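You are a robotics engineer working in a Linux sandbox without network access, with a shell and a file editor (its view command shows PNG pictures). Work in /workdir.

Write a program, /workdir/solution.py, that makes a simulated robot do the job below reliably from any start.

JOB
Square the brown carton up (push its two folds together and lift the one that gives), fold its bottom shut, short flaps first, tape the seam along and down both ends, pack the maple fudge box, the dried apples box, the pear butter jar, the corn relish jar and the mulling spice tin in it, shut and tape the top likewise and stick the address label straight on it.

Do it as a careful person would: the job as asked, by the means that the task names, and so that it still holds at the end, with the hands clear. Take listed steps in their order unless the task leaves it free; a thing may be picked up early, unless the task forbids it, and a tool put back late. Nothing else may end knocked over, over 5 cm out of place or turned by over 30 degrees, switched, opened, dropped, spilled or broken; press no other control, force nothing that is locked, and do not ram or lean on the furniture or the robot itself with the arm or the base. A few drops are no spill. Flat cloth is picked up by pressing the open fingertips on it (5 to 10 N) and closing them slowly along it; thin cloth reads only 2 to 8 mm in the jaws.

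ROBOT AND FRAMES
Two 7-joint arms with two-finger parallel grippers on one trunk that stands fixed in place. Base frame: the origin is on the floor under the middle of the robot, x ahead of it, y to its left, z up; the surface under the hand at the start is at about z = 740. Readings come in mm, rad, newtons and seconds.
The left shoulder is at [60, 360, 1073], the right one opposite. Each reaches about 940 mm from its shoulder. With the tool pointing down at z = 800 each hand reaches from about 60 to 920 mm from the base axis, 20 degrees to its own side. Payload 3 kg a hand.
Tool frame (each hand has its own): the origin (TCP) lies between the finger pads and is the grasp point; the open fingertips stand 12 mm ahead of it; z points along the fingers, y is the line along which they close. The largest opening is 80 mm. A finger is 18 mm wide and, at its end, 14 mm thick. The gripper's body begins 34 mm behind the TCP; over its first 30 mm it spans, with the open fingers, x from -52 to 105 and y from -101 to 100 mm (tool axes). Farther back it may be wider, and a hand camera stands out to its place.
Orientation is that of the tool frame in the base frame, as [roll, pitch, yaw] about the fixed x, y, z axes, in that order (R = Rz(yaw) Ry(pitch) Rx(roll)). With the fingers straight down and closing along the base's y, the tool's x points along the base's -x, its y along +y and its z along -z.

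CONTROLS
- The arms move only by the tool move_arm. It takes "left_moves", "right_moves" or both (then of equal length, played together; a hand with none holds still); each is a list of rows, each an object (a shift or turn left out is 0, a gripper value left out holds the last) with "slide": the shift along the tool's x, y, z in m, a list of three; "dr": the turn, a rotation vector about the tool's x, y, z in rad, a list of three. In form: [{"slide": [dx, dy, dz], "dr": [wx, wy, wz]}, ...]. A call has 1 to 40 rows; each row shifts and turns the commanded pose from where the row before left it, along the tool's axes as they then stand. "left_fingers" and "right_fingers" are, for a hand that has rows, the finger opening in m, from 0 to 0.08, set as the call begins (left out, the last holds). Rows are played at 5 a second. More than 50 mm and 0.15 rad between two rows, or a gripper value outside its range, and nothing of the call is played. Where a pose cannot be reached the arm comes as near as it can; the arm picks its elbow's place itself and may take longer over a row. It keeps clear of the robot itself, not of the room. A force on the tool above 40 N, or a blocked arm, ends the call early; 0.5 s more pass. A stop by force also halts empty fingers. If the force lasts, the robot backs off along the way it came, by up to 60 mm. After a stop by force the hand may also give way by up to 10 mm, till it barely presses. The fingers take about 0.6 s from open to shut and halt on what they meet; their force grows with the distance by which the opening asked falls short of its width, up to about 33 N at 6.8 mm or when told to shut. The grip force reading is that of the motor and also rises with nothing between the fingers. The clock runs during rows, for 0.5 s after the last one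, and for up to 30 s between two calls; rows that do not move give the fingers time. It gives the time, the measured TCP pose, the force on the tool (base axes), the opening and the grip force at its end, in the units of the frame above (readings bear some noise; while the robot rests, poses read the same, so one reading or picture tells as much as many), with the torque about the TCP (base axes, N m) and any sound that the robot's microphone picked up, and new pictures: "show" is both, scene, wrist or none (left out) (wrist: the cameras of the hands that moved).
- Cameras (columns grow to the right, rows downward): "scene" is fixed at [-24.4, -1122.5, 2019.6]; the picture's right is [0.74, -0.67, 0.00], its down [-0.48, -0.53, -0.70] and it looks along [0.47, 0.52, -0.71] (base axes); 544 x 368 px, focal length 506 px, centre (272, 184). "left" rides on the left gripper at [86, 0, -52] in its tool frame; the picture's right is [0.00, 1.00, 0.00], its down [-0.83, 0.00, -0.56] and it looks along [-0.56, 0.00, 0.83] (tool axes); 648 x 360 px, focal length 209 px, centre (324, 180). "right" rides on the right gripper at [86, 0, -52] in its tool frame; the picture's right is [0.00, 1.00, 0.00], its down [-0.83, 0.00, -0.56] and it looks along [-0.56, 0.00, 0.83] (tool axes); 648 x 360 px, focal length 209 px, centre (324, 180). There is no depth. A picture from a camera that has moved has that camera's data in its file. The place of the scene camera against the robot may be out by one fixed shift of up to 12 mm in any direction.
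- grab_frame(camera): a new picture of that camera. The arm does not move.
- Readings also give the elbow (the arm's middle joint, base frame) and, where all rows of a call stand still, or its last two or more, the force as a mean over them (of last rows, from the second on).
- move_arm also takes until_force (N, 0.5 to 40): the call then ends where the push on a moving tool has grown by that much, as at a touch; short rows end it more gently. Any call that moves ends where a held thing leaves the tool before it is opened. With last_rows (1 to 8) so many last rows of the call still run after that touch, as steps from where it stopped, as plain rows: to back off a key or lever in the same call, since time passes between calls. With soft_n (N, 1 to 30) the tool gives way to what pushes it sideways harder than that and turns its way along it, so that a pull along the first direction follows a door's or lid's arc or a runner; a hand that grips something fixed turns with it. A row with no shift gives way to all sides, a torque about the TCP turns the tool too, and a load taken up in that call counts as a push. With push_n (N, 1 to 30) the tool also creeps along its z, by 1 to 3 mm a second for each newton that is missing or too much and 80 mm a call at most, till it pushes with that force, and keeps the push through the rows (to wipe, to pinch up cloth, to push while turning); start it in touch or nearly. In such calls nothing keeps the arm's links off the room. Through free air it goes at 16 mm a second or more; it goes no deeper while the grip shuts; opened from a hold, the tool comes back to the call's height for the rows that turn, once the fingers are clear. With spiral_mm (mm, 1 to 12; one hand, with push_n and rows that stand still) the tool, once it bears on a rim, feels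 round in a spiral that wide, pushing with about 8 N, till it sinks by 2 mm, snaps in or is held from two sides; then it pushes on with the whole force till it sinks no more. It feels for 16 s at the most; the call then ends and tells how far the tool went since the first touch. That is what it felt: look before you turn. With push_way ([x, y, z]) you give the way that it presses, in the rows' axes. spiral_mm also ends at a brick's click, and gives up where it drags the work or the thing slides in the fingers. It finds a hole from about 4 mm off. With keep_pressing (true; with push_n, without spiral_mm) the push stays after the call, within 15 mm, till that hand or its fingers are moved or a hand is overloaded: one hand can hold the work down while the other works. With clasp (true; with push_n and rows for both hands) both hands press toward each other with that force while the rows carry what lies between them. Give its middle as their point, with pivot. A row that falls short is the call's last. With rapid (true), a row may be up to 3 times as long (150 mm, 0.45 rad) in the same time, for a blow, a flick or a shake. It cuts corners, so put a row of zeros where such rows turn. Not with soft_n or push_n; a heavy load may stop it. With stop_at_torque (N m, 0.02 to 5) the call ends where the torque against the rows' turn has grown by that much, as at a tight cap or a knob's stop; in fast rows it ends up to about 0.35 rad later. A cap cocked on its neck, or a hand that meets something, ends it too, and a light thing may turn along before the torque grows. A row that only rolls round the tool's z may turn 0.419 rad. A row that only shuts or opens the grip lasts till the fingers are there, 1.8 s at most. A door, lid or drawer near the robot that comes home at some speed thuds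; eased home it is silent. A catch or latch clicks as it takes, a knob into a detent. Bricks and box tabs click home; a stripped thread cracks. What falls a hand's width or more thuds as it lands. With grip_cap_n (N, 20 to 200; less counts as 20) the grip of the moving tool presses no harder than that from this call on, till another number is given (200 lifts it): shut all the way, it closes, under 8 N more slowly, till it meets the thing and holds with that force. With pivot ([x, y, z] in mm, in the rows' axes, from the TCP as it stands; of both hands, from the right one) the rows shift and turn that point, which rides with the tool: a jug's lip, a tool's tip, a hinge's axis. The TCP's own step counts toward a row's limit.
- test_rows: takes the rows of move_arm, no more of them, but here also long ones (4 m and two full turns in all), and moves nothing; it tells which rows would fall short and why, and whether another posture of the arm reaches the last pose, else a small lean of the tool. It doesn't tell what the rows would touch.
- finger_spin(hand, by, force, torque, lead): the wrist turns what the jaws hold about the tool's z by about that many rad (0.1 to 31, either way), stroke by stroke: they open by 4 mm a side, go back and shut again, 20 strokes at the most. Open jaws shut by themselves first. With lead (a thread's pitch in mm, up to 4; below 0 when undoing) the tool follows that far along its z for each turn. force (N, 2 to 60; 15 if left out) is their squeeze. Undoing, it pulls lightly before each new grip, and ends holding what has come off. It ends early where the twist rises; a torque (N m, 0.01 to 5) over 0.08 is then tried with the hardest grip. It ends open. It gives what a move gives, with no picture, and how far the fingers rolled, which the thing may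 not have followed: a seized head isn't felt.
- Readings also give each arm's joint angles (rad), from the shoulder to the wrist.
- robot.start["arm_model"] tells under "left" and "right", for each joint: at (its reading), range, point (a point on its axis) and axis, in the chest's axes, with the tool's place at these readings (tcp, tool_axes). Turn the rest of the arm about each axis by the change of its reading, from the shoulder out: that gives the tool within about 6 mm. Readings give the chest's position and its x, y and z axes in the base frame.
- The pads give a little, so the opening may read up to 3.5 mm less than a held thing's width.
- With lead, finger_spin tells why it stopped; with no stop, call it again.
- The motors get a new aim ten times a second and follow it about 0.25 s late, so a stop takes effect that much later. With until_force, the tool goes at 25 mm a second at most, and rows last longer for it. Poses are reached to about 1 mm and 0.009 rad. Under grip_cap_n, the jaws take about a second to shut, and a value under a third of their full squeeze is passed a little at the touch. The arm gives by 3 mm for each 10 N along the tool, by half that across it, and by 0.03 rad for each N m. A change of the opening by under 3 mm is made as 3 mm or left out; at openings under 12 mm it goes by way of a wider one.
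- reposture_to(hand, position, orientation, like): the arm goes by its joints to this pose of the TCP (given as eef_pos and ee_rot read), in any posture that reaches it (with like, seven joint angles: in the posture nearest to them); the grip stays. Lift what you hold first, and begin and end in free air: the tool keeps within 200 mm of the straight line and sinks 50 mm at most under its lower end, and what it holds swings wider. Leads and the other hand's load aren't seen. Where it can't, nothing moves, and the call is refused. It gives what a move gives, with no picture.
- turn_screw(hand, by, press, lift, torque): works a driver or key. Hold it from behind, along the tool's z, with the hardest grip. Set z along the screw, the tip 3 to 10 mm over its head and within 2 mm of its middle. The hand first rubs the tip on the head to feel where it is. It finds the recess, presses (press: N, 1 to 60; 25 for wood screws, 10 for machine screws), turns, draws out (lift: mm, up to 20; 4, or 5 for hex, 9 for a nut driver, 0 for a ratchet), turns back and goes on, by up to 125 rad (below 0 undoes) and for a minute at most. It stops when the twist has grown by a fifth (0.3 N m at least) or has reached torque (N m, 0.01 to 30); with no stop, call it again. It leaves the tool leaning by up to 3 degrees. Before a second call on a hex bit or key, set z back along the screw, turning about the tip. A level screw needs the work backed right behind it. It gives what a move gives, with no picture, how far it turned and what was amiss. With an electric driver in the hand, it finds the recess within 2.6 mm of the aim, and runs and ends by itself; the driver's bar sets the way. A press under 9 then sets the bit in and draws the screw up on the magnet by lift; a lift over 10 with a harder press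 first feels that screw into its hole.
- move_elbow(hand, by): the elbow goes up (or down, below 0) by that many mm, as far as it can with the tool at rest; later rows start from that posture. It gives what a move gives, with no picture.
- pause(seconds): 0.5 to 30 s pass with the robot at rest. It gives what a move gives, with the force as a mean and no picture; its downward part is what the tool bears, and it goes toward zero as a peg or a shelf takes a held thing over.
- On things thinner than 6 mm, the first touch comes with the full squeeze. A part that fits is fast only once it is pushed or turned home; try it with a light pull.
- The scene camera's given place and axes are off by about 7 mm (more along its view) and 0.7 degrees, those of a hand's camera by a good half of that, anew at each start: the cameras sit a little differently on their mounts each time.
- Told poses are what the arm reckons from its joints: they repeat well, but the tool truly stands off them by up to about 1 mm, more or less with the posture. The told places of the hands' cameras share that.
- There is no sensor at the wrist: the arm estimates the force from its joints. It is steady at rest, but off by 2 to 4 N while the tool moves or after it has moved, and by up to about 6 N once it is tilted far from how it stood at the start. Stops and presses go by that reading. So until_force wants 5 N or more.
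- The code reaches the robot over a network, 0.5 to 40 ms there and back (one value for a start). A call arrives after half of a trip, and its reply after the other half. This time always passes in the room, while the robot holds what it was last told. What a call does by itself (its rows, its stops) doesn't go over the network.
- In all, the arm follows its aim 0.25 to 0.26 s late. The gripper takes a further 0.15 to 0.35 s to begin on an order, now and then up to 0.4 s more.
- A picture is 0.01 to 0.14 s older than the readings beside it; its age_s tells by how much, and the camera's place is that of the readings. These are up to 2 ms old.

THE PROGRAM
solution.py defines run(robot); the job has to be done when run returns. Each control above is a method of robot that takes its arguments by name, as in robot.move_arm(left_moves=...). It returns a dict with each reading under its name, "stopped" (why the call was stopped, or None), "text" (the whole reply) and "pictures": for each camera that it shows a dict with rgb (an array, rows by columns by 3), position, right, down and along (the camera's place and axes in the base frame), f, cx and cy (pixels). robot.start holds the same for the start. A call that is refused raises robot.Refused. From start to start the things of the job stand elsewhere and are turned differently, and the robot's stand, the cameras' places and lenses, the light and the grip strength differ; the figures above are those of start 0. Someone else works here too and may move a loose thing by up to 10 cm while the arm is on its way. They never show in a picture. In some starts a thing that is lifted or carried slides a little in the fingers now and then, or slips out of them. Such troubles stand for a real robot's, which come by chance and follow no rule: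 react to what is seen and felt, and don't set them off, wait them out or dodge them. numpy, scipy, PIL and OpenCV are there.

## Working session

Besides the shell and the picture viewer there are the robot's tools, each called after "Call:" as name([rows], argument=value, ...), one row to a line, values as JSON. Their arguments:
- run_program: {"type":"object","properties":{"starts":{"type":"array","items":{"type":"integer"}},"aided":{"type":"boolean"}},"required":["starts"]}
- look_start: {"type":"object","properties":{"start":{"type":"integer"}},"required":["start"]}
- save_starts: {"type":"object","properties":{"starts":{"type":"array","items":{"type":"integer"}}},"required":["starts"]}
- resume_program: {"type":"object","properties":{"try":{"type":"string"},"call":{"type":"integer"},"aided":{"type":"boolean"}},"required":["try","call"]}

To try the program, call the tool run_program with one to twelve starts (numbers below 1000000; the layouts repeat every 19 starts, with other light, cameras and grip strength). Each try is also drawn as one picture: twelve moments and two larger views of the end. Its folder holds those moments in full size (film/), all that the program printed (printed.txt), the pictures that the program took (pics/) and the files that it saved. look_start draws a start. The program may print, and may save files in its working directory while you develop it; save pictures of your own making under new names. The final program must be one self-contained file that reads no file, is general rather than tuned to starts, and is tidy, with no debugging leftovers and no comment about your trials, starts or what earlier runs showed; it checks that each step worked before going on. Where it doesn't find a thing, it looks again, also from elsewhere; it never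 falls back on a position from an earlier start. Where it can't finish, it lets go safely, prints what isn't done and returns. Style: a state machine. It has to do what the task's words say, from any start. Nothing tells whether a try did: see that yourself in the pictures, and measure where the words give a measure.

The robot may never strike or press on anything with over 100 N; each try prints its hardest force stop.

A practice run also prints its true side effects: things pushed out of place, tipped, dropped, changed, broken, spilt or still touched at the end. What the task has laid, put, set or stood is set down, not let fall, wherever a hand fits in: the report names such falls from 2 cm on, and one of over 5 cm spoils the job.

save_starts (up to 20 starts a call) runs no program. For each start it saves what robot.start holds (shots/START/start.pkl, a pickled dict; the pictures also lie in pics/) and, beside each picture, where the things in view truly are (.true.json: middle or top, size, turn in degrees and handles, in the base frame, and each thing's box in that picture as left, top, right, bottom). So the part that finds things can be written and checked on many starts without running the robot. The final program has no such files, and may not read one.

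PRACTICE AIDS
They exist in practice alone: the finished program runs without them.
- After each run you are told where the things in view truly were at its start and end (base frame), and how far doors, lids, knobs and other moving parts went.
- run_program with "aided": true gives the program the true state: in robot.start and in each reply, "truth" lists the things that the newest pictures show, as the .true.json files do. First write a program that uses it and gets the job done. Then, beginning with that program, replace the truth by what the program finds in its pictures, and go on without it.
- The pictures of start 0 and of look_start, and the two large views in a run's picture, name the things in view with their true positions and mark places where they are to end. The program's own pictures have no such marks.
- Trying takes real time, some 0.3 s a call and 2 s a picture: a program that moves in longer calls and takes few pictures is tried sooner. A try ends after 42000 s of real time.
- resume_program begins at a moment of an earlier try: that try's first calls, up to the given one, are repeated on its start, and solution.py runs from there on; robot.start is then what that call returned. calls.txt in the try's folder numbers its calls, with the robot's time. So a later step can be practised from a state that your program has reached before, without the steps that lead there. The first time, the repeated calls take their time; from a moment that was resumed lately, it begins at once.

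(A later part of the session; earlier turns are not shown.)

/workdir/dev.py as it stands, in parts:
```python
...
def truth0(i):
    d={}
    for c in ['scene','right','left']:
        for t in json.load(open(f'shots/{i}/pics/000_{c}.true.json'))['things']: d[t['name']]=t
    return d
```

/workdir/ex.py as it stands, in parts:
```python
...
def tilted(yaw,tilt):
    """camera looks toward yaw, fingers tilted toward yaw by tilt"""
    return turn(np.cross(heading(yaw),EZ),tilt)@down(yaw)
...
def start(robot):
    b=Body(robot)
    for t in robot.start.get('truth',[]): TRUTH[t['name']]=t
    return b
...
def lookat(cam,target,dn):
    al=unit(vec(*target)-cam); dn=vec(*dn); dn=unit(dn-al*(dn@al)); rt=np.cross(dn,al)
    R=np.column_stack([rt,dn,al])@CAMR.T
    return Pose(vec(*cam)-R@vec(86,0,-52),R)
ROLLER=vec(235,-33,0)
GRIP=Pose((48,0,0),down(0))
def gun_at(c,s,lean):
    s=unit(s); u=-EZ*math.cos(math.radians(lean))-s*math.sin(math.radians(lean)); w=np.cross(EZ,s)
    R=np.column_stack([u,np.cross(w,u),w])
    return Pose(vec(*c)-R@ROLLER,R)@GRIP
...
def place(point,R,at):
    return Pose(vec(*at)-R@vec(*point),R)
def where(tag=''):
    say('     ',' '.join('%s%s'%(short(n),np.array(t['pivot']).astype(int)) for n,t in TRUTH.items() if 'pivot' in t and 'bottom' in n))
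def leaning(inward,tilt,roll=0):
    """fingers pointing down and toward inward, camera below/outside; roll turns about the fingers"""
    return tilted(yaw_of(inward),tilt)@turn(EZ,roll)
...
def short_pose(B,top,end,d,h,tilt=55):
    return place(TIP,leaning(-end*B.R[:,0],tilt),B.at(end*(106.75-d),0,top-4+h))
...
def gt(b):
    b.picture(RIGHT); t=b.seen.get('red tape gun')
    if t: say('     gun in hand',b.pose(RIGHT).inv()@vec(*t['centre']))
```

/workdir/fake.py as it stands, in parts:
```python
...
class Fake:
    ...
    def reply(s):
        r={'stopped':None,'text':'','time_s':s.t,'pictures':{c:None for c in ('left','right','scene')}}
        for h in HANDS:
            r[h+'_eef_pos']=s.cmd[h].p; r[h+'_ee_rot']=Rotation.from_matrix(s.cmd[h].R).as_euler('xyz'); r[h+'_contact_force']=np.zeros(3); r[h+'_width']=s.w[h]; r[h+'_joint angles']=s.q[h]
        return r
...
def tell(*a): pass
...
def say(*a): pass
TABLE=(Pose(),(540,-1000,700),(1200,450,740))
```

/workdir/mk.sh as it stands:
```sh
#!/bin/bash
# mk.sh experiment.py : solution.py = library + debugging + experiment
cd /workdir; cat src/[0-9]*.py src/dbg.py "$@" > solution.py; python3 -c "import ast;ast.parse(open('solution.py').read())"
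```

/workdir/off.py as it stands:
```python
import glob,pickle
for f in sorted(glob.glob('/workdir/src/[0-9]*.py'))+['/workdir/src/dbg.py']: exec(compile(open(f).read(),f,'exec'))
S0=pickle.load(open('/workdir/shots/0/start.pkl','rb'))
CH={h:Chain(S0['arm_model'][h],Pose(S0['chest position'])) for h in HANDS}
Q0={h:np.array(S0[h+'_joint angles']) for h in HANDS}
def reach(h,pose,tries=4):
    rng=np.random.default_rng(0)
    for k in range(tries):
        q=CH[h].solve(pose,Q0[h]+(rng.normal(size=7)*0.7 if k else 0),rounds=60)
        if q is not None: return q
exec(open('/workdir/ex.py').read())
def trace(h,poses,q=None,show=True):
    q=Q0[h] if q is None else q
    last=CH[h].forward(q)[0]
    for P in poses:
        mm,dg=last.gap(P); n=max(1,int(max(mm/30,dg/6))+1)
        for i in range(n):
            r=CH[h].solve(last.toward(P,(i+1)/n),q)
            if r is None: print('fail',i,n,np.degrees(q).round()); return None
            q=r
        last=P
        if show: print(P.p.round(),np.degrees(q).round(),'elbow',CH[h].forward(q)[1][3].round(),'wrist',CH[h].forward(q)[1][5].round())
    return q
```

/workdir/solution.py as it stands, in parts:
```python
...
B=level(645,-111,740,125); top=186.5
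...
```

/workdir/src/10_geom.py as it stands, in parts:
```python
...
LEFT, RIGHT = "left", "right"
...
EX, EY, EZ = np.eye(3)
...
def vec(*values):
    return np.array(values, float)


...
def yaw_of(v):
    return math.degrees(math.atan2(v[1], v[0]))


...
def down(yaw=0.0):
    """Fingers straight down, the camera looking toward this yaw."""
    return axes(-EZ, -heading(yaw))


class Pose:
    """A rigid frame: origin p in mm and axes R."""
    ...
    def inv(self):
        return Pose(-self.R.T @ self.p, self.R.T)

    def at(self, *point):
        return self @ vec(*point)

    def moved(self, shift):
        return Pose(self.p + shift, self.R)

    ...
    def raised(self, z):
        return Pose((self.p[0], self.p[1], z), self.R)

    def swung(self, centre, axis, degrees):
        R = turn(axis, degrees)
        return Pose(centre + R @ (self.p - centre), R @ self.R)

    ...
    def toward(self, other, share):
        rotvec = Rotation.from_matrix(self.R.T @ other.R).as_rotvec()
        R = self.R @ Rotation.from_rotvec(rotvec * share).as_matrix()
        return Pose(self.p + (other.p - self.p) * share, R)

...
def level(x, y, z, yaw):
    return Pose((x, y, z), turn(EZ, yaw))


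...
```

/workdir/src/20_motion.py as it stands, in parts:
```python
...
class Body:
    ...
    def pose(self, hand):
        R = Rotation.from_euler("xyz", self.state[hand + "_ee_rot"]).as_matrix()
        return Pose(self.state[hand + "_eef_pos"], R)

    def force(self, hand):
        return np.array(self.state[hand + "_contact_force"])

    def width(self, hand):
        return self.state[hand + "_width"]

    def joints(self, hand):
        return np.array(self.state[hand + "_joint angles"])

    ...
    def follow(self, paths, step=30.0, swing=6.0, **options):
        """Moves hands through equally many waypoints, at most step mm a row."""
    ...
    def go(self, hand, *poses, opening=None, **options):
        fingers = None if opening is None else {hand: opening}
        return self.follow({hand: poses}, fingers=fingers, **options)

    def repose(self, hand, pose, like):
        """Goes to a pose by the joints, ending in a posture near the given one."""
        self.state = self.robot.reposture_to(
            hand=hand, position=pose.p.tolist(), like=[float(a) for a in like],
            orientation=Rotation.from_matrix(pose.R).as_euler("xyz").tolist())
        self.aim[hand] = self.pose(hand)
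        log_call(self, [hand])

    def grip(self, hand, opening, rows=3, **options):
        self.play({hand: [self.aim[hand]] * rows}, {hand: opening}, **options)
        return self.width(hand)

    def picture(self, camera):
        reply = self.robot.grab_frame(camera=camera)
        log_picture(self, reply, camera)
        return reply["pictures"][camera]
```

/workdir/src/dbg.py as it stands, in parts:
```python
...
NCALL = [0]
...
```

```bash
cd /workdir; python3 - <<'EOF'
exec(open('dev.py').read())
for i in range(19):
    d=truth0(i); f=lambda n:(('%d,%d/%d'%(*d[n]['centre'][:2],d[n]['yaw'])) if n in d else '-')
    print(i,'C',f('brown carton'),'L',f('address label'),'G',f('red tape gun'),'|',*[('%d,%d'%tuple(d[n]['centre'][:2])) if n in d else '-' for n in ('maple fudge box','dried apples box','pear butter jar','corn relish jar','mulling spice tin')])
EOF
```

```text
0 C 713,-334/-105 L 887,-43/-117 G - | 730,-41 689,59 617,-113 612,47 671,160
1 C 731,-300/-75 L 850,19/-72 G - | 741,8 610,-7 603,-142 789,-105 711,-102
2 C 706,-224/-88 L 838,-44/-98 G - | 692,-47 848,91 586,-48 714,74 798,224
3 C 725,-246/-86 L 829,26/-91 G - | 872,-95 691,217 672,-63 656,50 740,108
4 C 749,-267/-91 L 887,30/-86 G - | 731,-48 715,56 607,-17 582,199 631,106
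5 C 785,-216/-87 L 880,5/-110 G - | 577,129 767,192 686,-45 750,61 676,140
6 C 719,-239/-113 L 809,72/-91 G - | 774,-40 716,221 659,-42 635,53 722,48
7 C 758,-255/-84 L 835,30/-90 G - | 615,-12 661,214 694,93 594,-111 829,-97
8 C 672,-370/-81 L 861,-50/-81 G - | 706,-142 745,-26 604,-150 607,-72 659,67
9 C 727,-182/-106 L 881,99/-112 G - | 707,4 704,121 726,271 620,98 610,195
10 C 678,-311/-74 L 862,28/-76 G - | 877,-136 755,33 680,-19 700,-102 712,119
11 C 791,-364/-105 L 845,-66/-88 G - | 693,-76 749,75 602,-281 581,-89 651,78
12 C 712,-207/-82 L 860,97/-60 G - | 730,4 736,147 646,13 887,-32 593,145
13 C 743,-163/-98 L 894,60/-60 G - | 773,66 728,201 656,-2 678,300 674,88
14 C 706,-227/-79 L 842,-8/-89 G - | 736,-46 758,135 633,-54 665,90 759,239
15 C 700,-202/-105 L 833,78/-91 G - | 879,-28 697,152 778,-34 718,60 582,203
16 C 714,-249/-85 L 868,23/-123 G - | 731,-59 721,143 638,-46 648,56 742,244
17 C 726,-178/-98 L 885,80/-90 G - | 774,85 811,252 875,-26 679,27 652,203
18 C 669,-227/-74 L 845,4/-105 G - | 606,-9 826,224 737,107 703,-8 705,229
```

```bash
cd /workdir; cat > e0.py <<'EOF'
B0=level(644,-110,740,125); B=level(650,-100,740,155); top=186.5
def span(h,y=-42):
    return place((0,0,12),down(yaw_of(B.R[:,1])),B.at(0,y,top+h))
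def hook(b,r,x=62,tilt=28):
    s,c=math.sin(math.radians(b)),math.cos(math.radians(b))
    return place((9,0,12),tilted(yaw_of(-B.R[:,0]),tilt),B.at(x,-76.75+r*s-1.75*c+40,top+r*c+1.75*s))
def near(b,r,tilt=78,x=-28):
    s,c=math.sin(math.radians(b)),math.cos(math.radians(b))
    return place((9,0,12),leaning(-B.R[:,1],tilt),B.at(x,76.75-r*s+1.75*c,top+r*c+1.75*s))
def rol(x,h,lean): return gun_at(B.at(x,0,top+h),B.R[:,0],lean)
def tapes(b,*cams):
    for c in cams:
        b.picture(c); say('  #%d'%NCALL[0],c,[t for n,t in b.seen.items() if 'tape' in n and 'gun' not in n])
def st(b,tag):
    G=b.pose(RIGHT)@GRIP.inv(); say('#%d'%NCALL[0],tag,B.inv()@(G@ROLLER)-vec(0,0,top),B.R.T@b.force(RIGHT),B.R.T@b.force(LEFT),b.width(RIGHT))
def turn_it(b):
    G=lambda F,h: F@Pose((0,76.75,top+h),down(0))
    b.follow({LEFT:[short_pose(B0,top,1,-70,130,30)],RIGHT:[short_pose(B0,top,-1,-50,130,30)]})
    b.go(RIGHT,G(B0,120),opening=40); b.go(RIGHT,G(B0,60),step=15); b.grip(RIGHT,0)
    b.go(RIGHT,G(B0,63),G(B0.toward(B,.5),63),G(B,63),G(B,60),step=10,swing=4); b.grip(RIGHT,40)
    b.go(RIGHT,G(B,120)); tell(b,'turned','scene')
def close_long(b):
    b.follow({LEFT:[span(125).moved(B.R[:,0]*120)],RIGHT:[near(-50,170,40)]},fingers={LEFT:80,RIGHT:70})
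    b.follow({LEFT:[span(120),span(55)],RIGHT:[near(-30,100,65),near(-22,72)]})
    b.go(LEFT,span(-6),step=8); tell(b,'span','scene')
    b.go(RIGHT,*[near(*p) for p in ((0,66),(15,64),(30,62),(45,58),(62,52,82),(78,46,86),(94,42,89))],step=5)
    b.go(LEFT,span(60),span(120),step=20)
    b.go(LEFT,hook(-8,125),hook(-14,66))
    b.go(LEFT,*[hook(*p).moved(B.R[:,1]*min(4,p[0]/3)) for p in ((0,64),(20,60),(45,52),(70,44),(92,40))],step=6)
    P=b.aim[RIGHT].moved(vec(0,0,8)+B.R[:,1]*3); b.go(RIGHT,P,P.moved(B.R[:,1]*70))
    b.go(LEFT,b.aim[LEFT].moved(vec(0,0,-8)),step=4); tell(b,'held','scene',LEFT); say(b.force(LEFT)); where()
def get_gun(b):
    b.go(RIGHT,b.aim[RIGHT].moved(vec(0,-80,120)))
    b.repose(RIGHT,Pose((600,-520,1000),down(0)),np.radians([-10,0,0,130,0,50,-10]))
    b.go(RIGHT,Pose((650,-600,1000),down(0)),opening=55); b.picture(RIGHT)
    G=gun_pose(); g=G@GRIP
    b.go(RIGHT,g.raised(880),g.raised(820)); b.go(RIGHT,g,step=15); b.grip(RIGHT,0)
    b.go(RIGHT,g.raised(790),step=4); b.go(RIGHT,g.raised(850),step=8)
    p1=Pose((650,-520,1060),down(0))
    b.go(RIGHT,p1,step=14,swing=3)
    p2=p1.swung(p1.p,EX,75); b.go(RIGHT,p2,swing=4)
    b.go(RIGHT,rol(-190,30,-15),rol(-140,-55,-22),swing=4,step=16); gt(b)
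EOF
cat > e1.py <<'EOF'
def run(robot):
    b=start(robot); L=-22
    turn_it(b); close_long(b); get_gun(b)
    b.go(RIGHT,rol(-128,-55,L),rol(-119,-55,L),step=3); st(b,'wall')
    b.go(RIGHT,*[rol(*p) for p in ((-119,-4,L),(-116,8,-20),(-108,15,-15),(-99,14,-10),(-90,12,-10),(-10,12,-10))],step=4,swing=3); st(b,'half')
    b.go(LEFT,b.aim[LEFT].moved(vec(0,0,30)+B.R[:,0]*20),step=8)
    b.go(LEFT,b.aim[LEFT].moved(B.R[:,0]*100-B.R[:,1]*170))
    b.go(LEFT,lookat(B.at(150,-200,170),B.at(110,0,150),(0,0,1))); tell(b,'away',LEFT,'scene')
    b.go(RIGHT,rol(40,11,0),rol(80,10,15),rol(98,10,28),step=5,swing=3); st(b,'end'); tell(b,'',LEFT); say(np.degrees(b.joints(RIGHT)))
EOF
cat > /tmp/t2.py <<'EOF'
exec(open('/workdir/fake.py').read()); exec(open('/workdir/e0.py').read()); exec(open('/workdir/e1.py').read())
ql=trace(LEFT,[Pose((600,0,1100),down(-55)),short_pose(B0,top,1,-30,70)],show=False); qr=trace(RIGHT,[Pose((600,-400,1100),down(125)),short_pose(B0,top,-1,-30,70)],show=False)
f=Fake({LEFT:ql,RIGHT:qr},(40,40)); f.obst={'table':TABLE}
gun_pose=lambda: level(684,-625,769,21); gt=st=lambda *a:0
run(f)
f.start.update(f.reply()); b=start(f)
for p in ((120,0,50),(122,-55,60),(122,-55,20),(122,-55,80)): b.go(RIGHT,rol(*p))
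EOF
python3 /tmp/t2.py | awk 'NR<3||NR>6' | cut -c1-150;  ./mk.sh ex.py e0.py e1.py
```

```text
1  L[-3 -4 37 134 31 24 -47] R[1 38 2 66 24 93 -124]  
2  R[19 3 2 118 0 59 -103]  
7  R[16 8 3 112 -1 60 -136]  
8  L[3 16 38 102 -11 65 -71] R[5 -6 -6 135 53 47 -103]  
9  L[13 44 32 72 -23 71 -70] R[5 11 -6 132 103 67 -142]  
10  L[14 47 31 75 -24 65 -68]  
11  R[6 28 -2 124 116 76 -154]  
12  L[14 42 33 65 -21 79 -71]  
13  L[18 18 17 116 -25 21 29]  
14  L[28 26 11 113 -36 18 43]  Lfing-Rbody1:9 Rbody1-Lfing:9
15  R[1 23 -5 131 110 82 -154]  Rbody2-Lbody1:6 Lbody1-Rbody2:8
16  L[28 26 10 113 -36 17 44]  
17  R[-3 9 -11 131 99 83 -140]  
18 repose [-13.   7.  -3. 121.   1.  52. -17.]
19  R[-17 19 -5 104 2 57 -23]  
20  R[-19 47 -1 86 1 47 -42]  
21  R[-20 53 -1 84 1 43 -42]  
22  R[-20 53 -1 84 1 43 -42]  
23  R[-19 50 -1 85 1 45 -42]  
24  R[-19 44 -1 86 1 50 -42]  
25  R[-12 11 -4 105 1 63 -16]  
26  R[-36 35 4 84 57 109 -39]  
27  R[-10 49 15 75 95 63 75]  
28  R[-10 45 16 81 97 63 72]  
29  R[-11 25 19 101 103 61 59]  
30  R[-11 17 21 112 108 61 55]  
31  L[27 21 12 117 -34 18 43]  
32  L[3 3 21 144 -9 5 7]  
33  L[-33 34 58 120 35 41 -112]  
34  R[-6 -9 28 141 128 60 18]  
35  R[-4 -13 30 146 133 60 9]  
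36  R[0 -17 37 155 147 61 -21]  
37  R[-2 -3 41 157 152 68 -47]  
38  R[-8 -4 33 146 134 64 7]  
39  R[0 10 40 157 154 74 -80]  
```

```bash
cd /workdir; ls; cat ex.py; echo ------; cat e0.py; echo ------; cat e1.py
```

```text
base0.py
dev.py
e0.py
e1.py
ex.py
fake.py
mk.sh
off.py
pics
runs
shots
solution.py
src
start0
strip.py
v
vw.py

def tp(name):
    t=TRUTH[name]; return level(*t['centre'],t['yaw'])
def tilted(yaw,tilt):
    """camera looks toward yaw, fingers tilted toward yaw by tilt"""
    return turn(np.cross(heading(yaw),EZ),tilt)@down(yaw)
def shift_item(b,h,name,to,yaw=None):
    it=tp(name); y=wrap(it.yaw,180) if 'box' in name else -20
    g=Pose(it.p+vec(0,0,5),down(y))
    b.go(h,g.raised(900),g,opening=80); b.grip(h,0,grip_cap_n=20)
    t=Pose((*to,g.p[2]+1),down(0))
    b.go(h,g.raised(880),t.raised(880),t); b.grip(h,80,grip_cap_n=200); b.go(h,t.raised(900))
def start(robot):
    b=Body(robot)
    for t in robot.start.get('truth',[]): TRUTH[t['name']]=t
    return b
CAMR=np.column_stack([[0,1,0],unit([-.827,0,-.563]),unit([-.563,0,.827])])
def lookat(cam,target,dn):
    al=unit(vec(*target)-cam); dn=vec(*dn); dn=unit(dn-al*(dn@al)); rt=np.cross(dn,al)
    R=np.column_stack([rt,dn,al])@CAMR.T
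    return Pose(vec(*cam)-R@vec(86,0,-52),R)
ROLLER=vec(235,-33,0)
GRIP=Pose((48,0,0),down(0))
def gun_at(c,s,lean):
    s=unit(s); u=-EZ*math.cos(math.radians(lean))-s*math.sin(math.radians(lean)); w=np.cross(EZ,s)
    R=np.column_stack([u,np.cross(w,u),w])
    return Pose(vec(*c)-R@ROLLER,R)@GRIP
def gun_pose():
    t=TRUTH['red tape gun']; return level(*t['handles'][0],t['yaw'])
def show_gun(b,cam):
    b.picture(cam); t=b.seen.get('red tape gun')
    say('#%d gun'%NCALL[0],t and (t['centre'],t['yaw'],t['tilt'],t['handles']), t and (b.pose(RIGHT).inv()@vec(*t['centre']),b.pose(RIGHT).inv()@vec(*t['handles'][0])),b.width(RIGHT),[n for n in b.seen if 'tape' in n])
def drag(b,to):
    c=tp('brown carton'); G=Pose((110,0,0),down(90))
    g=(c@G); t=to@G
    b.go(RIGHT,g.raised(900),g.raised(775),opening=80)
    b.go(RIGHT,g.raised(757),step=4)
    b.go(RIGHT,t.raised(757),step=12,swing=3)
    b.go(RIGHT,t.raised(800))
def place(point,R,at):
    return Pose(vec(*at)-R@vec(*point),R)
def where(tag=''):
    say('     ',' '.join('%s%s'%(short(n),np.array(t['pivot']).astype(int)) for n,t in TRUTH.items() if 'pivot' in t and 'bottom' in n))
def leaning(inward,tilt,roll=0):
    """fingers pointing down and toward inward, camera below/outside; roll turns about the fingers"""
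    return tilted(yaw_of(inward),tilt)@turn(EZ,roll)
TIP=(0,0,4)
def short_pose(B,top,end,d,h,tilt=55):
    return place(TIP,leaning(-end*B.R[:,0],tilt),B.at(end*(106.75-d),0,top-4+h))
def long_pose(B,top,side,d,h,tilt=55,x=0):
    return place(TIP,leaning(-side*B.R[:,1],tilt),B.at(x,side*(76.75-d),top+h))
def rows_for(b,hand,poses):
    rows,last=[],b.aim[hand]
    for P in poses:
        s=last.inv()@P; rows.append({"slide":(s.p/1000).tolist(),"dr":Rotation.from_matrix(s.R).as_rotvec().tolist()}); last=P
    return {hand+'_moves':rows}
def test(b,hand,poses):
    r=b.robot.test_rows(**rows_for(b,hand,poses)); NCALL[0]+=1; say('test:',r['text'][:400])
def gt(b):
    b.picture(RIGHT); t=b.seen.get('red tape gun')
    if t: say('     gun in hand',b.pose(RIGHT).inv()@vec(*t['centre']))
------
B0=level(644,-110,740,125); B=level(650,-100,740,155); top=186.5
def span(h,y=-42):
    return place((0,0,12),down(yaw_of(B.R[:,1])),B.at(0,y,top+h))
def hook(b,r,x=62,tilt=28):
    s,c=math.sin(math.radians(b)),math.cos(math.radians(b))
    return place((9,0,12),tilted(yaw_of(-B.R[:,0]),tilt),B.at(x,-76.75+r*s-1.75*c+40,top+r*c+1.75*s))
def near(b,r,tilt=78,x=-28):
    s,c=math.sin(math.radians(b)),math.cos(math.radians(b))
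    return place((9,0,12),leaning(-B.R[:,1],tilt),B.at(x,76.75-r*s+1.75*c,top+r*c+1.75*s))
def rol(x,h,lean): return gun_at(B.at(x,0,top+h),B.R[:,0],lean)
def tapes(b,*cams):
    for c in cams:
        b.picture(c); say('  #%d'%NCALL[0],c,[t for n,t in b.seen.items() if 'tape' in n and 'gun' not in n])
def st(b,tag):
    G=b.pose(RIGHT)@GRIP.inv(); say('#%d'%NCALL[0],tag,B.inv()@(G@ROLLER)-vec(0,0,top),B.R.T@b.force(RIGHT),B.R.T@b.force(LEFT),b.width(RIGHT))
def turn_it(b):
    G=lambda F,h: F@Pose((0,76.75,top+h),down(0))
    b.follow({LEFT:[short_pose(B0,top,1,-70,130,30)],RIGHT:[short_pose(B0,top,-1,-50,130,30)]})
    b.go(RIGHT,G(B0,120),opening=40); b.go(RIGHT,G(B0,60),step=15); b.grip(RIGHT,0)
    b.go(RIGHT,G(B0,63),G(B0.toward(B,.5),63),G(B,63),G(B,60),step=10,swing=4); b.grip(RIGHT,40)
    b.go(RIGHT,G(B,120)); tell(b,'turned','scene')
def close_long(b):
    b.follow({LEFT:[span(125).moved(B.R[:,0]*120)],RIGHT:[near(-50,170,40)]},fingers={LEFT:80,RIGHT:70})
    b.follow({LEFT:[span(120),span(55)],RIGHT:[near(-30,100,65),near(-22,72)]})
    b.go(LEFT,span(-6),step=8); tell(b,'span','scene')
    b.go(RIGHT,*[near(*p) for p in ((0,66),(15,64),(30,62),(45,58),(62,52,82),(78,46,86),(94,42,89))],step=5)
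    b.go(LEFT,span(60),span(120),step=20)
    b.go(LEFT,hook(-8,125),hook(-14,66))
    b.go(LEFT,*[hook(*p).moved(B.R[:,1]*min(4,p[0]/3)) for p in ((0,64),(20,60),(45,52),(70,44),(92,40))],step=6)
    P=b.aim[RIGHT].moved(vec(0,0,8)+B.R[:,1]*3); b.go(RIGHT,P,P.moved(B.R[:,1]*70))
    b.go(LEFT,b.aim[LEFT].moved(vec(0,0,-8)),step=4); tell(b,'held','scene',LEFT); say(b.force(LEFT)); where()
def get_gun(b):
    b.go(RIGHT,b.aim[RIGHT].moved(vec(0,-80,120)))
    b.repose(RIGHT,Pose((600,-520,1000),down(0)),np.radians([-10,0,0,130,0,50,-10]))
    b.go(RIGHT,Pose((650,-600,1000),down(0)),opening=55); b.picture(RIGHT)
    G=gun_pose(); g=G@GRIP
    b.go(RIGHT,g.raised(880),g.raised(820)); b.go(RIGHT,g,step=15); b.grip(RIGHT,0)
    b.go(RIGHT,g.raised(790),step=4); b.go(RIGHT,g.raised(850),step=8)
    p1=Pose((650,-520,1060),down(0))
    b.go(RIGHT,p1,step=14,swing=3)
    p2=p1.swung(p1.p,EX,75); b.go(RIGHT,p2,swing=4)
    b.go(RIGHT,rol(-190,30,-15),rol(-140,-55,-22),swing=4,step=16); gt(b)
------
def run(robot):
    b=start(robot); L=-22
    turn_it(b); close_long(b); get_gun(b)
    b.go(RIGHT,rol(-128,-55,L),rol(-119,-55,L),step=3); st(b,'wall')
    b.go(RIGHT,*[rol(*p) for p in ((-119,-4,L),(-116,8,-20),(-108,15,-15),(-99,14,-10),(-90,12,-10),(-10,12,-10))],step=4,swing=3); st(b,'half')
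    b.go(LEFT,b.aim[LEFT].moved(vec(0,0,30)+B.R[:,0]*20),step=8)
    b.go(LEFT,b.aim[LEFT].moved(B.R[:,0]*100-B.R[:,1]*170))
    b.go(LEFT,lookat(B.at(150,-200,170),B.at(110,0,150),(0,0,1))); tell(b,'away',LEFT,'scene')
    b.go(RIGHT,rol(40,11,0),rol(80,10,15),rol(98,10,28),step=5,swing=3); st(b,'end'); tell(b,'',LEFT); say(np.degrees(b.joints(RIGHT)))
```

```bash
cd /workdir; cat src/10_geom.py; echo ------; cat src/20_motion.py; echo -----; cat src/dbg.py; cat mk.sh
```

```text
import math

import cv2
import numpy as np
from scipy import ndimage, optimize
from scipy.spatial.transform import Rotation

LEFT, RIGHT = "left", "right"
HANDS = (LEFT, RIGHT)
EX, EY, EZ = np.eye(3)


# ---------------------------------------------------------------- geometry

def vec(*values):
    return np.array(values, float)


def unit(v):
    v = np.asarray(v, float)
    return v / np.linalg.norm(v)


def turn(axis, degrees):
    """Rotation matrix about an axis."""
    return Rotation.from_rotvec(unit(axis) * math.radians(degrees)).as_matrix()


def heading(degrees):
    """Level unit vector at this yaw."""
    return vec(math.cos(math.radians(degrees)), math.sin(math.radians(degrees)), 0)


def yaw_of(v):
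    return math.degrees(math.atan2(v[1], v[0]))


def wrap(degrees, period=360.0):
    return (degrees + period / 2) % period - period / 2


def axes(z, x=None, y=None):
    """Tool axes from the fingers' direction and a hint for x or y."""
    z = unit(z)
    if x is None:
        x = np.cross(y, z)
    x = np.asarray(x, float)
    x = unit(x - z * (x @ z))
    return np.column_stack([x, np.cross(z, x), z])


def down(yaw=0.0):
    """Fingers straight down, the camera looking toward this yaw."""
    return axes(-EZ, -heading(yaw))


class Pose:
    """A rigid frame: origin p in mm and axes R."""

    def __init__(self, p=(0, 0, 0), R=np.eye(3)):
        self.p = np.array(p, float)
        self.R = np.array(R, float)

    def __matmul__(self, other):
        if isinstance(other, Pose):
            return Pose(self.p + self.R @ other.p, self.R @ other.R)
        return np.asarray(other, float) @ self.R.T + self.p

    def inv(self):
        return Pose(-self.R.T @ self.p, self.R.T)

    def at(self, *point):
        return self @ vec(*point)

    def moved(self, shift):
        return Pose(self.p + shift, self.R)

    def ahead(self, mm):
        return self.moved(self.R[:, 2] * mm)

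    def raised(self, z):
        return Pose((self.p[0], self.p[1], z), self.R)

    def swung(self, centre, axis, degrees):
        R = turn(axis, degrees)
        return Pose(centre + R @ (self.p - centre), R @ self.R)

    def gap(self, other):
        """Distance in mm and angle in degrees to another pose."""
        angle = Rotation.from_matrix(self.R.T @ other.R).magnitude()
        return float(np.linalg.norm(self.p - other.p)), math.degrees(angle)

    def toward(self, other, share):
        rotvec = Rotation.from_matrix(self.R.T @ other.R).as_rotvec()
        R = self.R @ Rotation.from_rotvec(rotvec * share).as_matrix()
        return Pose(self.p + (other.p - self.p) * share, R)

    @property
    def yaw(self):
        return yaw_of(self.R[:, 0])


def level(x, y, z, yaw):
    return Pose((x, y, z), turn(EZ, yaw))


class Chain:
    """Kinematics of one arm, from the model that the robot gives."""

    def __init__(self, model, chest):
        self.rest = np.array(model["at"])
        self.low, self.high = np.array(model["range"]).T
        self.points = chest @ np.array(model["point"])
        self.axes = np.array([unit(chest.R @ a) for a in model["axis"]])
        tool = Rotation.from_matrix(np.array(model["tool_axes"]).T).as_matrix()
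        self.tool = chest @ Pose(model["tcp"], tool)

    def forward(self, q):
        """Tool pose, joint points and joint axes at these angles."""
        turns = Rotation.from_rotvec(self.axes * (q - self.rest)[:, None]).as_matrix()
        R, p = np.eye(3), np.zeros(3)
        points, joint_axes = np.empty((7, 3)), np.empty((7, 3))
        for i in range(7):
            points[i], joint_axes[i] = R @ self.points[i] + p, R @ self.axes[i]
            R = R @ turns[i]
            p = points[i] - R @ self.points[i]
        return Pose(p, R) @ self.tool, points, joint_axes

    def solve(self, goal, q, margin=0.06, rounds=40):
        """Joint angles near q that reach the goal, or None."""
        q = np.array(q, float)
        low, high = self.low + margin, self.high - margin
        high[3], low[3] = self.high[3] - margin, 0.55
        for _ in range(rounds):
            tool, points, joint_axes = self.forward(q)
            twist = Rotation.from_matrix(goal.R @ tool.R.T).as_rotvec()
            error = np.r_[(goal.p - tool.p) / 300, twist]
            if np.abs(error).max() < 2e-3:
                return q
            J = np.vstack([np.cross(joint_axes, tool.p - points).T / 300, joint_axes.T])
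            for _ in range(2):
                step = J.T @ np.linalg.solve(J @ J.T + 2e-3 * np.eye(6), error)
                J = J * ~(((q <= low) & (step < 0)) | ((q >= high) & (step > 0)))
            q = np.clip(q + step * min(1, 0.4 / max(np.abs(step).max(), 1e-9)), low, high)
        return None
------


# ---------------------------------------------------------------- motion

class Trouble(Exception):
    """A step did not work and the job cannot go on as planned."""


class Body:
    """The robot's two arms, moved along poses given in the base frame."""

    def __init__(self, robot):
        self.robot = robot
        self.state = robot.start
        self.aim = {hand: self.pose(hand) for hand in HANDS}
        model = robot.start.get("arm_model") or ARM_MODEL
        chest = Pose(robot.start["chest position"])
        self.chain = {hand: Chain(model[hand], chest) for hand in HANDS}

    def pose(self, hand):
        R = Rotation.from_euler("xyz", self.state[hand + "_ee_rot"]).as_matrix()
        return Pose(self.state[hand + "_eef_pos"], R)

    def force(self, hand):
        return np.array(self.state[hand + "_contact_force"])

    def width(self, hand):
        return self.state[hand + "_width"]

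    def joints(self, hand):
        return np.array(self.state[hand + "_joint angles"])

    def play(self, tracks, fingers=None, **options):
        """Plays one pose per row for each hand; tells whether all rows ran."""
        count = len(next(iter(tracks.values())))
        for first in range(0, count, 40):
            call = dict(options)
            for hand, poses in tracks.items():
                rows, last = [], self.aim[hand]
                for pose in poses[first:first + 40]:
                    step = last.inv() @ pose
                    rows.append({"slide": (step.p / 1000).tolist(),
                                 "dr": Rotation.from_matrix(step.R).as_rotvec().tolist()})
                    last = pose
                call[hand + "_moves"] = rows
                self.aim[hand] = last
                if fingers and hand in fingers and first == 0:
                    call[hand + "_fingers"] = fingers[hand] / 1000
            self.state = self.robot.move_arm(**call)
            short = "short" in self.state["text"]
            log_call(self, tracks)
            if self.state["stopped"] or short:
                for hand in tracks:
                    self.aim[hand] = self.pose(hand)
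                return False
        return True

    def follow(self, paths, step=30.0, swing=6.0, **options):
        """Moves hands through equally many waypoints, at most step mm a row."""
        tracks = {hand: [] for hand in paths}
        last = {hand: self.aim[hand] for hand in paths}
        for waypoints in zip(*paths.values()):
            gaps = [last[hand].gap(pose) for hand, pose in zip(paths, waypoints)]
            rows = max(1, *(math.ceil(max(mm / step, deg / swing) - 1e-6) for mm, deg in gaps))
            for hand, pose in zip(paths, waypoints):
                tracks[hand] += [last[hand].toward(pose, (i + 1) / rows) for i in range(rows)]
                last[hand] = pose
        return self.play(tracks, **options)

    def go(self, hand, *poses, opening=None, **options):
        fingers = None if opening is None else {hand: opening}
        return self.follow({hand: poses}, fingers=fingers, **options)

    def repose(self, hand, pose, like):
        """Goes to a pose by the joints, ending in a posture near the given one."""
        self.state = self.robot.reposture_to(
            hand=hand, position=pose.p.tolist(), like=[float(a) for a in like],
            orientation=Rotation.from_matrix(pose.R).as_euler("xyz").tolist())
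        self.aim[hand] = self.pose(hand)
        log_call(self, [hand])

    def grip(self, hand, opening, rows=3, **options):
        self.play({hand: [self.aim[hand]] * rows}, {hand: opening}, **options)
        return self.width(hand)

    def picture(self, camera):
        reply = self.robot.grab_frame(camera=camera)
        log_picture(self, reply, camera)
        return reply["pictures"][camera]
-----


# ---------------------------------------------------------------- debugging
ARM_MODEL = {'left': {'at': [0.31067, 0.21049, 0.08116, 1.94622, -0.02042, 0.98646, 0.40038], 'range': [[-2.86234, 2.86234], [-1.72788, 1.72788], [-2.86234, 2.86234], [0.10472, 3.03687], [-2.86234, 2.86234], [-0.57596, 3.12414], [-3.64774, 2.07694]], 'point': [[60.0, 360.0, 0.0], [60.0, 360.0, 0.0], [122.9, 339.8, 309.0], [197.4, 308.9, 291.8], [534.7, 167.6, 148.5], [534.7, 167.6, 148.5], [615.6, 133.3, 41.5]], 'axis': [[0.0, 0.0, -1.0], [0.3056, 0.9521, 0.0], [-0.199, 0.0639, -0.9779], [0.3801, 0.9248, -0.0169], [-0.7675, 0.3255, 0.5523], [0.3905, 0.9206, 0.0001], [0.0007, -0.0004, 1.0]], 'slides': [False, False, False, False, False, False, False], 'tcp': [615.6, 133.4, -58.5], 'tool_axes': [[-1.0, 0.0008, 0.0007], [0.0008, 1.0, 0.0004], [-0.0007, 0.0004, -1.0]]}, 'right': {'at': [-0.13107, -0.07645, 0.02286, 2.289, 0.00262, 0.92904, -0.10856], 'range': [[-2.86234, 2.86234], [-1.72788, 1.72788], [-2.86234, 2.86234], [0.10472, 3.03687], [-2.86234, 2.86234], [-0.57596, 3.12414], [-3.64774, 2.07694]], 'point': [[60.0, -360.0, 0.0], [60.0, -360.0, 0.0], [36.1, -356.8, 315.1], [117.8, -365.7, 321.4], [472.7, -404.6, 157.6], [472.7, -404.6, 157.6], [560.2, -414.2, 50.6]], 'axis': [[0.0, 0.0, 1.0], [0.1308, 0.9914, 0.0], [-0.0757, 0.01, 0.9971], [0.1081, 0.9941, -0.0017], [0.7963, -0.0876, -0.5985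], [0.1096, 0.994, 0.0003], [0.0002, 0.0003, -1.0]], 'slides': [False, False, False, False, False, False, False], 'tcp': [560.2, -414.2, -49.4], 'tool_axes': [[-1.0, 0.0012, -0.0002], [0.0012, 1.0, 0.0003], [0.0002, 0.0003, -1.0]]}}
np.set_printoptions(precision=1, suppress=True, linewidth=200)
TRUTH = {}
NCALL = [0]
def log(*a):
    with open("log.txt", "a") as f: print(*a, file=f)
def say(*a):
    log(*a); print(*a)
def log_call(b, tracks):
    s = b.state; NCALL[0] += 1
    out = "  #%d t=%.0f" % (NCALL[0], s["time_s"])
    for h in tracks:
        e = b.pose(h).p - b.aim[h].p
        out += " %s%s e%s/%.1f F%s w%.1f" % (h[0].upper(), np.round(b.pose(h).p).astype(int), e, b.pose(h).gap(b.aim[h])[1], b.force(h), b.width(h))
    known = ("time_s", "left_", "right_", "chest", "left joints", "right joints")
    extra = [l for l in s["text"].split("\n") if not l.startswith(known)]
    extra = " | ".join(l for l in extra if not l.startswith("stops so far"))[:230]
    log(out, extra)
    if extra == "heard: rip": print("   rip")
    elif extra and "as much as was asked" not in extra: print(out, extra)
    for t in s.get("truth", []): TRUTH[t["name"]] = t
def log_picture(b, reply, camera):
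    NCALL[0] += 1
    log("  #%d picture %s" % (NCALL[0], camera))
    for t in reply.get("truth", []): TRUTH[t["name"]] = t
    b.seen = {t["name"]: t for t in reply.get("truth", [])}
def short(n):
    w = n.split()[2:]
    return ("k" if w[0] == "back" else w[0][0]) + w[1][0]
def tell(b, tag, *cams):
    seen = {}
    for cam in cams or ("scene",):
        b.picture(cam); seen.update(b.seen)
    c = seen.get("brown carton", {})
    say("#%d" % NCALL[0], tag, [int(v) for v in c.get("centre", [])], c.get("yaw"), c.get("tilt"), " ".join(sorted("%s=%d" % (short(n), t["now"]) for n, t in seen.items() if "now" in t)))
#!/bin/bash
# mk.sh experiment.py : solution.py = library + debugging + experiment
cd /workdir; cat src/[0-9]*.py src/dbg.py "$@" > solution.py; python3 -c "import ast;ast.parse(open('solution.py').read())"
```

Call:
resume_program(try="029_start9", call=111, aided=true)

```text
start 9: the program ran to its end; ended at 261 s after 44 calls; force stops 0; side effects: parcel gun is still touched; picture: runs/043_start9/film.png
truly, at the start (base frame, mm): brown carton middle [727.0, -182.0, 742.0], turned -106.0 degrees; maple fudge box middle [707.0, 4.0, 758.0], turned 53.0 degrees; brown carton inside top [680.0, -169.0, 818.0], turned -106.0 degrees; dried apples box middle [704.0, 121.0, 762.0], turned 91.0 degrees; pear butter jar middle [726.0, 271.0, 763.0], turned 123.0 degrees; corn relish jar middle [620.0, 98.0, 763.0], turned -109.0 degrees; mulling spice tin middle [610.0, 195.0, 760.0], turned 166.0 degrees; address label middle [881.0, 99.0, 815.0], turned -112.0 degrees; brown carton back bottom flap middle [596.0, -301.0, 751.0], turned to 0.0 degrees (shut 90.0, open 0.0); brown carton back wall middle [687.0, -327.0, 751.0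], turned to 178.0 degrees (shut 90.0, open 0.0); brown carton front bottom flap middle [637.0, -157.0, 742.0], turned to 0.0 degrees (shut 90.0, open 0.0); brown carton back top flap middle [777.0, -352.0, 751.0], turned to 0.0 degrees (shut 90.0, open 0.0); brown carton left bottom flap middle [649.0, -129.0, 748.0], turned to 0.0 degrees (shut 90.0, open 0.0); brown carton left wall middle [735.0, -153.0, 748.0], turned to 2.0 degrees (shut 90.0, open 0.0); label feeder middle [905.0, 89.0, 777.0], turned -112.0 degrees; brown carton front top flap middle [818.0, -208.0, 742.0], turned to 0.0 degrees (shut 90.0, open 0.0)
truly, at the end (base frame, mm): brown carton middle [619.0, -170.0, 877.0], turned -26.0 degrees; corn relish jar middle [601.0, 371.0, 763.0], turned -89.0 degrees; mulling spice tin middle [610.0, 195.0, 760.0], turned 166.0 degrees; address label middle [881.0, 99.0, 815.0], turned -112.0 degrees; red tape gun middle [552.0, -29.0, 1089.0], turned -25.0 degrees; brown carton left wall middle [560.0, -55.0, 871.0], turned to 87.4 degrees (shut 90.0, open 0.0); brown carton back bottom flap middle [672.0, -67.0, 933.0], turned to 90.2 degrees (shut 90.0, open 0.0); brown carton back wall middle [693.0, -35.0, 878.0], turned to 92.6 degrees (shut 90.0, open 0.0); brown carton left top flap middle [565.0, -57.0, 781.0], turned to -0.0 degrees (shut 90.0, open 0.0); brown carton front bottom flap middle [628.0, -140.0, 956.0], turned to 52.7 degrees (shut 90.0, open 0.0); brown carton back top flap middle [697.0, -38.0, 784.0], turned to 1.8 degrees (shut 90.0, open 0.0); brown carton front top flap middle [625.0, -171.0, 784.0], turned to 1.5 degrees (shut 90.0, open 0.0); label feeder middle [905.0, 89.0, 777.0], turned -112.0 degrees
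truly, parts that move: brown carton back bottom flap turns from 90 (shut) to 0 (open) degrees: 0 at the start, -1.1 to 90.3 on the way, 90.2 at the end; brown carton back wall turns from 90 (shut) to 0 (open) degrees: 178 at the start, 90.8 to 178 on the way, 92.6 at the end; brown carton front bottom flap turns from 90 (shut) to 0 (open) degrees: 0 at the start, -0.4 to 89.6 on the way, 52.7 at the end; brown carton back top flap turns from 90 (shut) to 0 (open) degrees: 0 at the start, 0 to 1.8 on the way, 1.8 at the end; brown carton left bottom flap turns from 90 (shut) to 0 (open) degrees: 0 at the start, 0 to 91.4 on the way, 89.7 at the end; brown carton left wall turns from 90 (shut) to 0 (open) degrees: 2 at the start, 2 to 89.2 on the way, 87.4 at the end; brown carton front top flap turns from 90 (shut) to 0 (open) degrees: 0 at the start, -0.4 to 1.5 on the way, 1.5 at the end; brown carton right bottom flap turns from 90 (shut) to 0 (open) degrees: 53.3 at the start, 53.3 to 90.4 on the way, 89.7 at the end
#8 turned [618, -170, 871] -25.0 90 fb=0 ft=0 kb=0 kw=93 lb=52 lt=0 lw=86 rb=53 rw=86
#12 span [630, -174, 872] -26.0 90 fb=0 ft=0 kb=-1 kw=92 lb=91 lt=0 lw=87 rb=90 rw=87
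#20 held [631, -173, 871] -26.0 90 fb=88 ft=0 kb=90 kw=92 lb=89 lt=0 lw=87 rb=89 rw=87
[-0.9  1.5 18.4]
      rb[ 763 -152  923] lb[571 -58 923] kb[704 -38 927] fb[ 631 -173  927]
     gun in hand [-43.1  17.8  24.3]
#34 wall [-125.7    0.8  -56.3] [-7.   1.3 -3.9] [ 2.3 -1.5 19.2] 23.1
#36 half [-8.9 -0.3 13.5] [-0.2  2.2 -2.3] [ 1.4 -1.1 18.1] 21.8
#41 away [628, -172, 871] -26.0 90 fb=88 ft=0 kb=89 kt=1 kw=92 lt=0 lw=87 rw=87
#43 end [96.6 -1.2 12.3] [-0.8 -1.1  1.8] [-1.8 -0.3  0.8] 21.8
#44  [619, -170, 877] -26.0 90 fb=52 kb=90 kt=1 kw=92 lt=0 lw=87 rw=87
[ -8.1 -13.4  33.5 145.7 133.   61.3   9.1]
```

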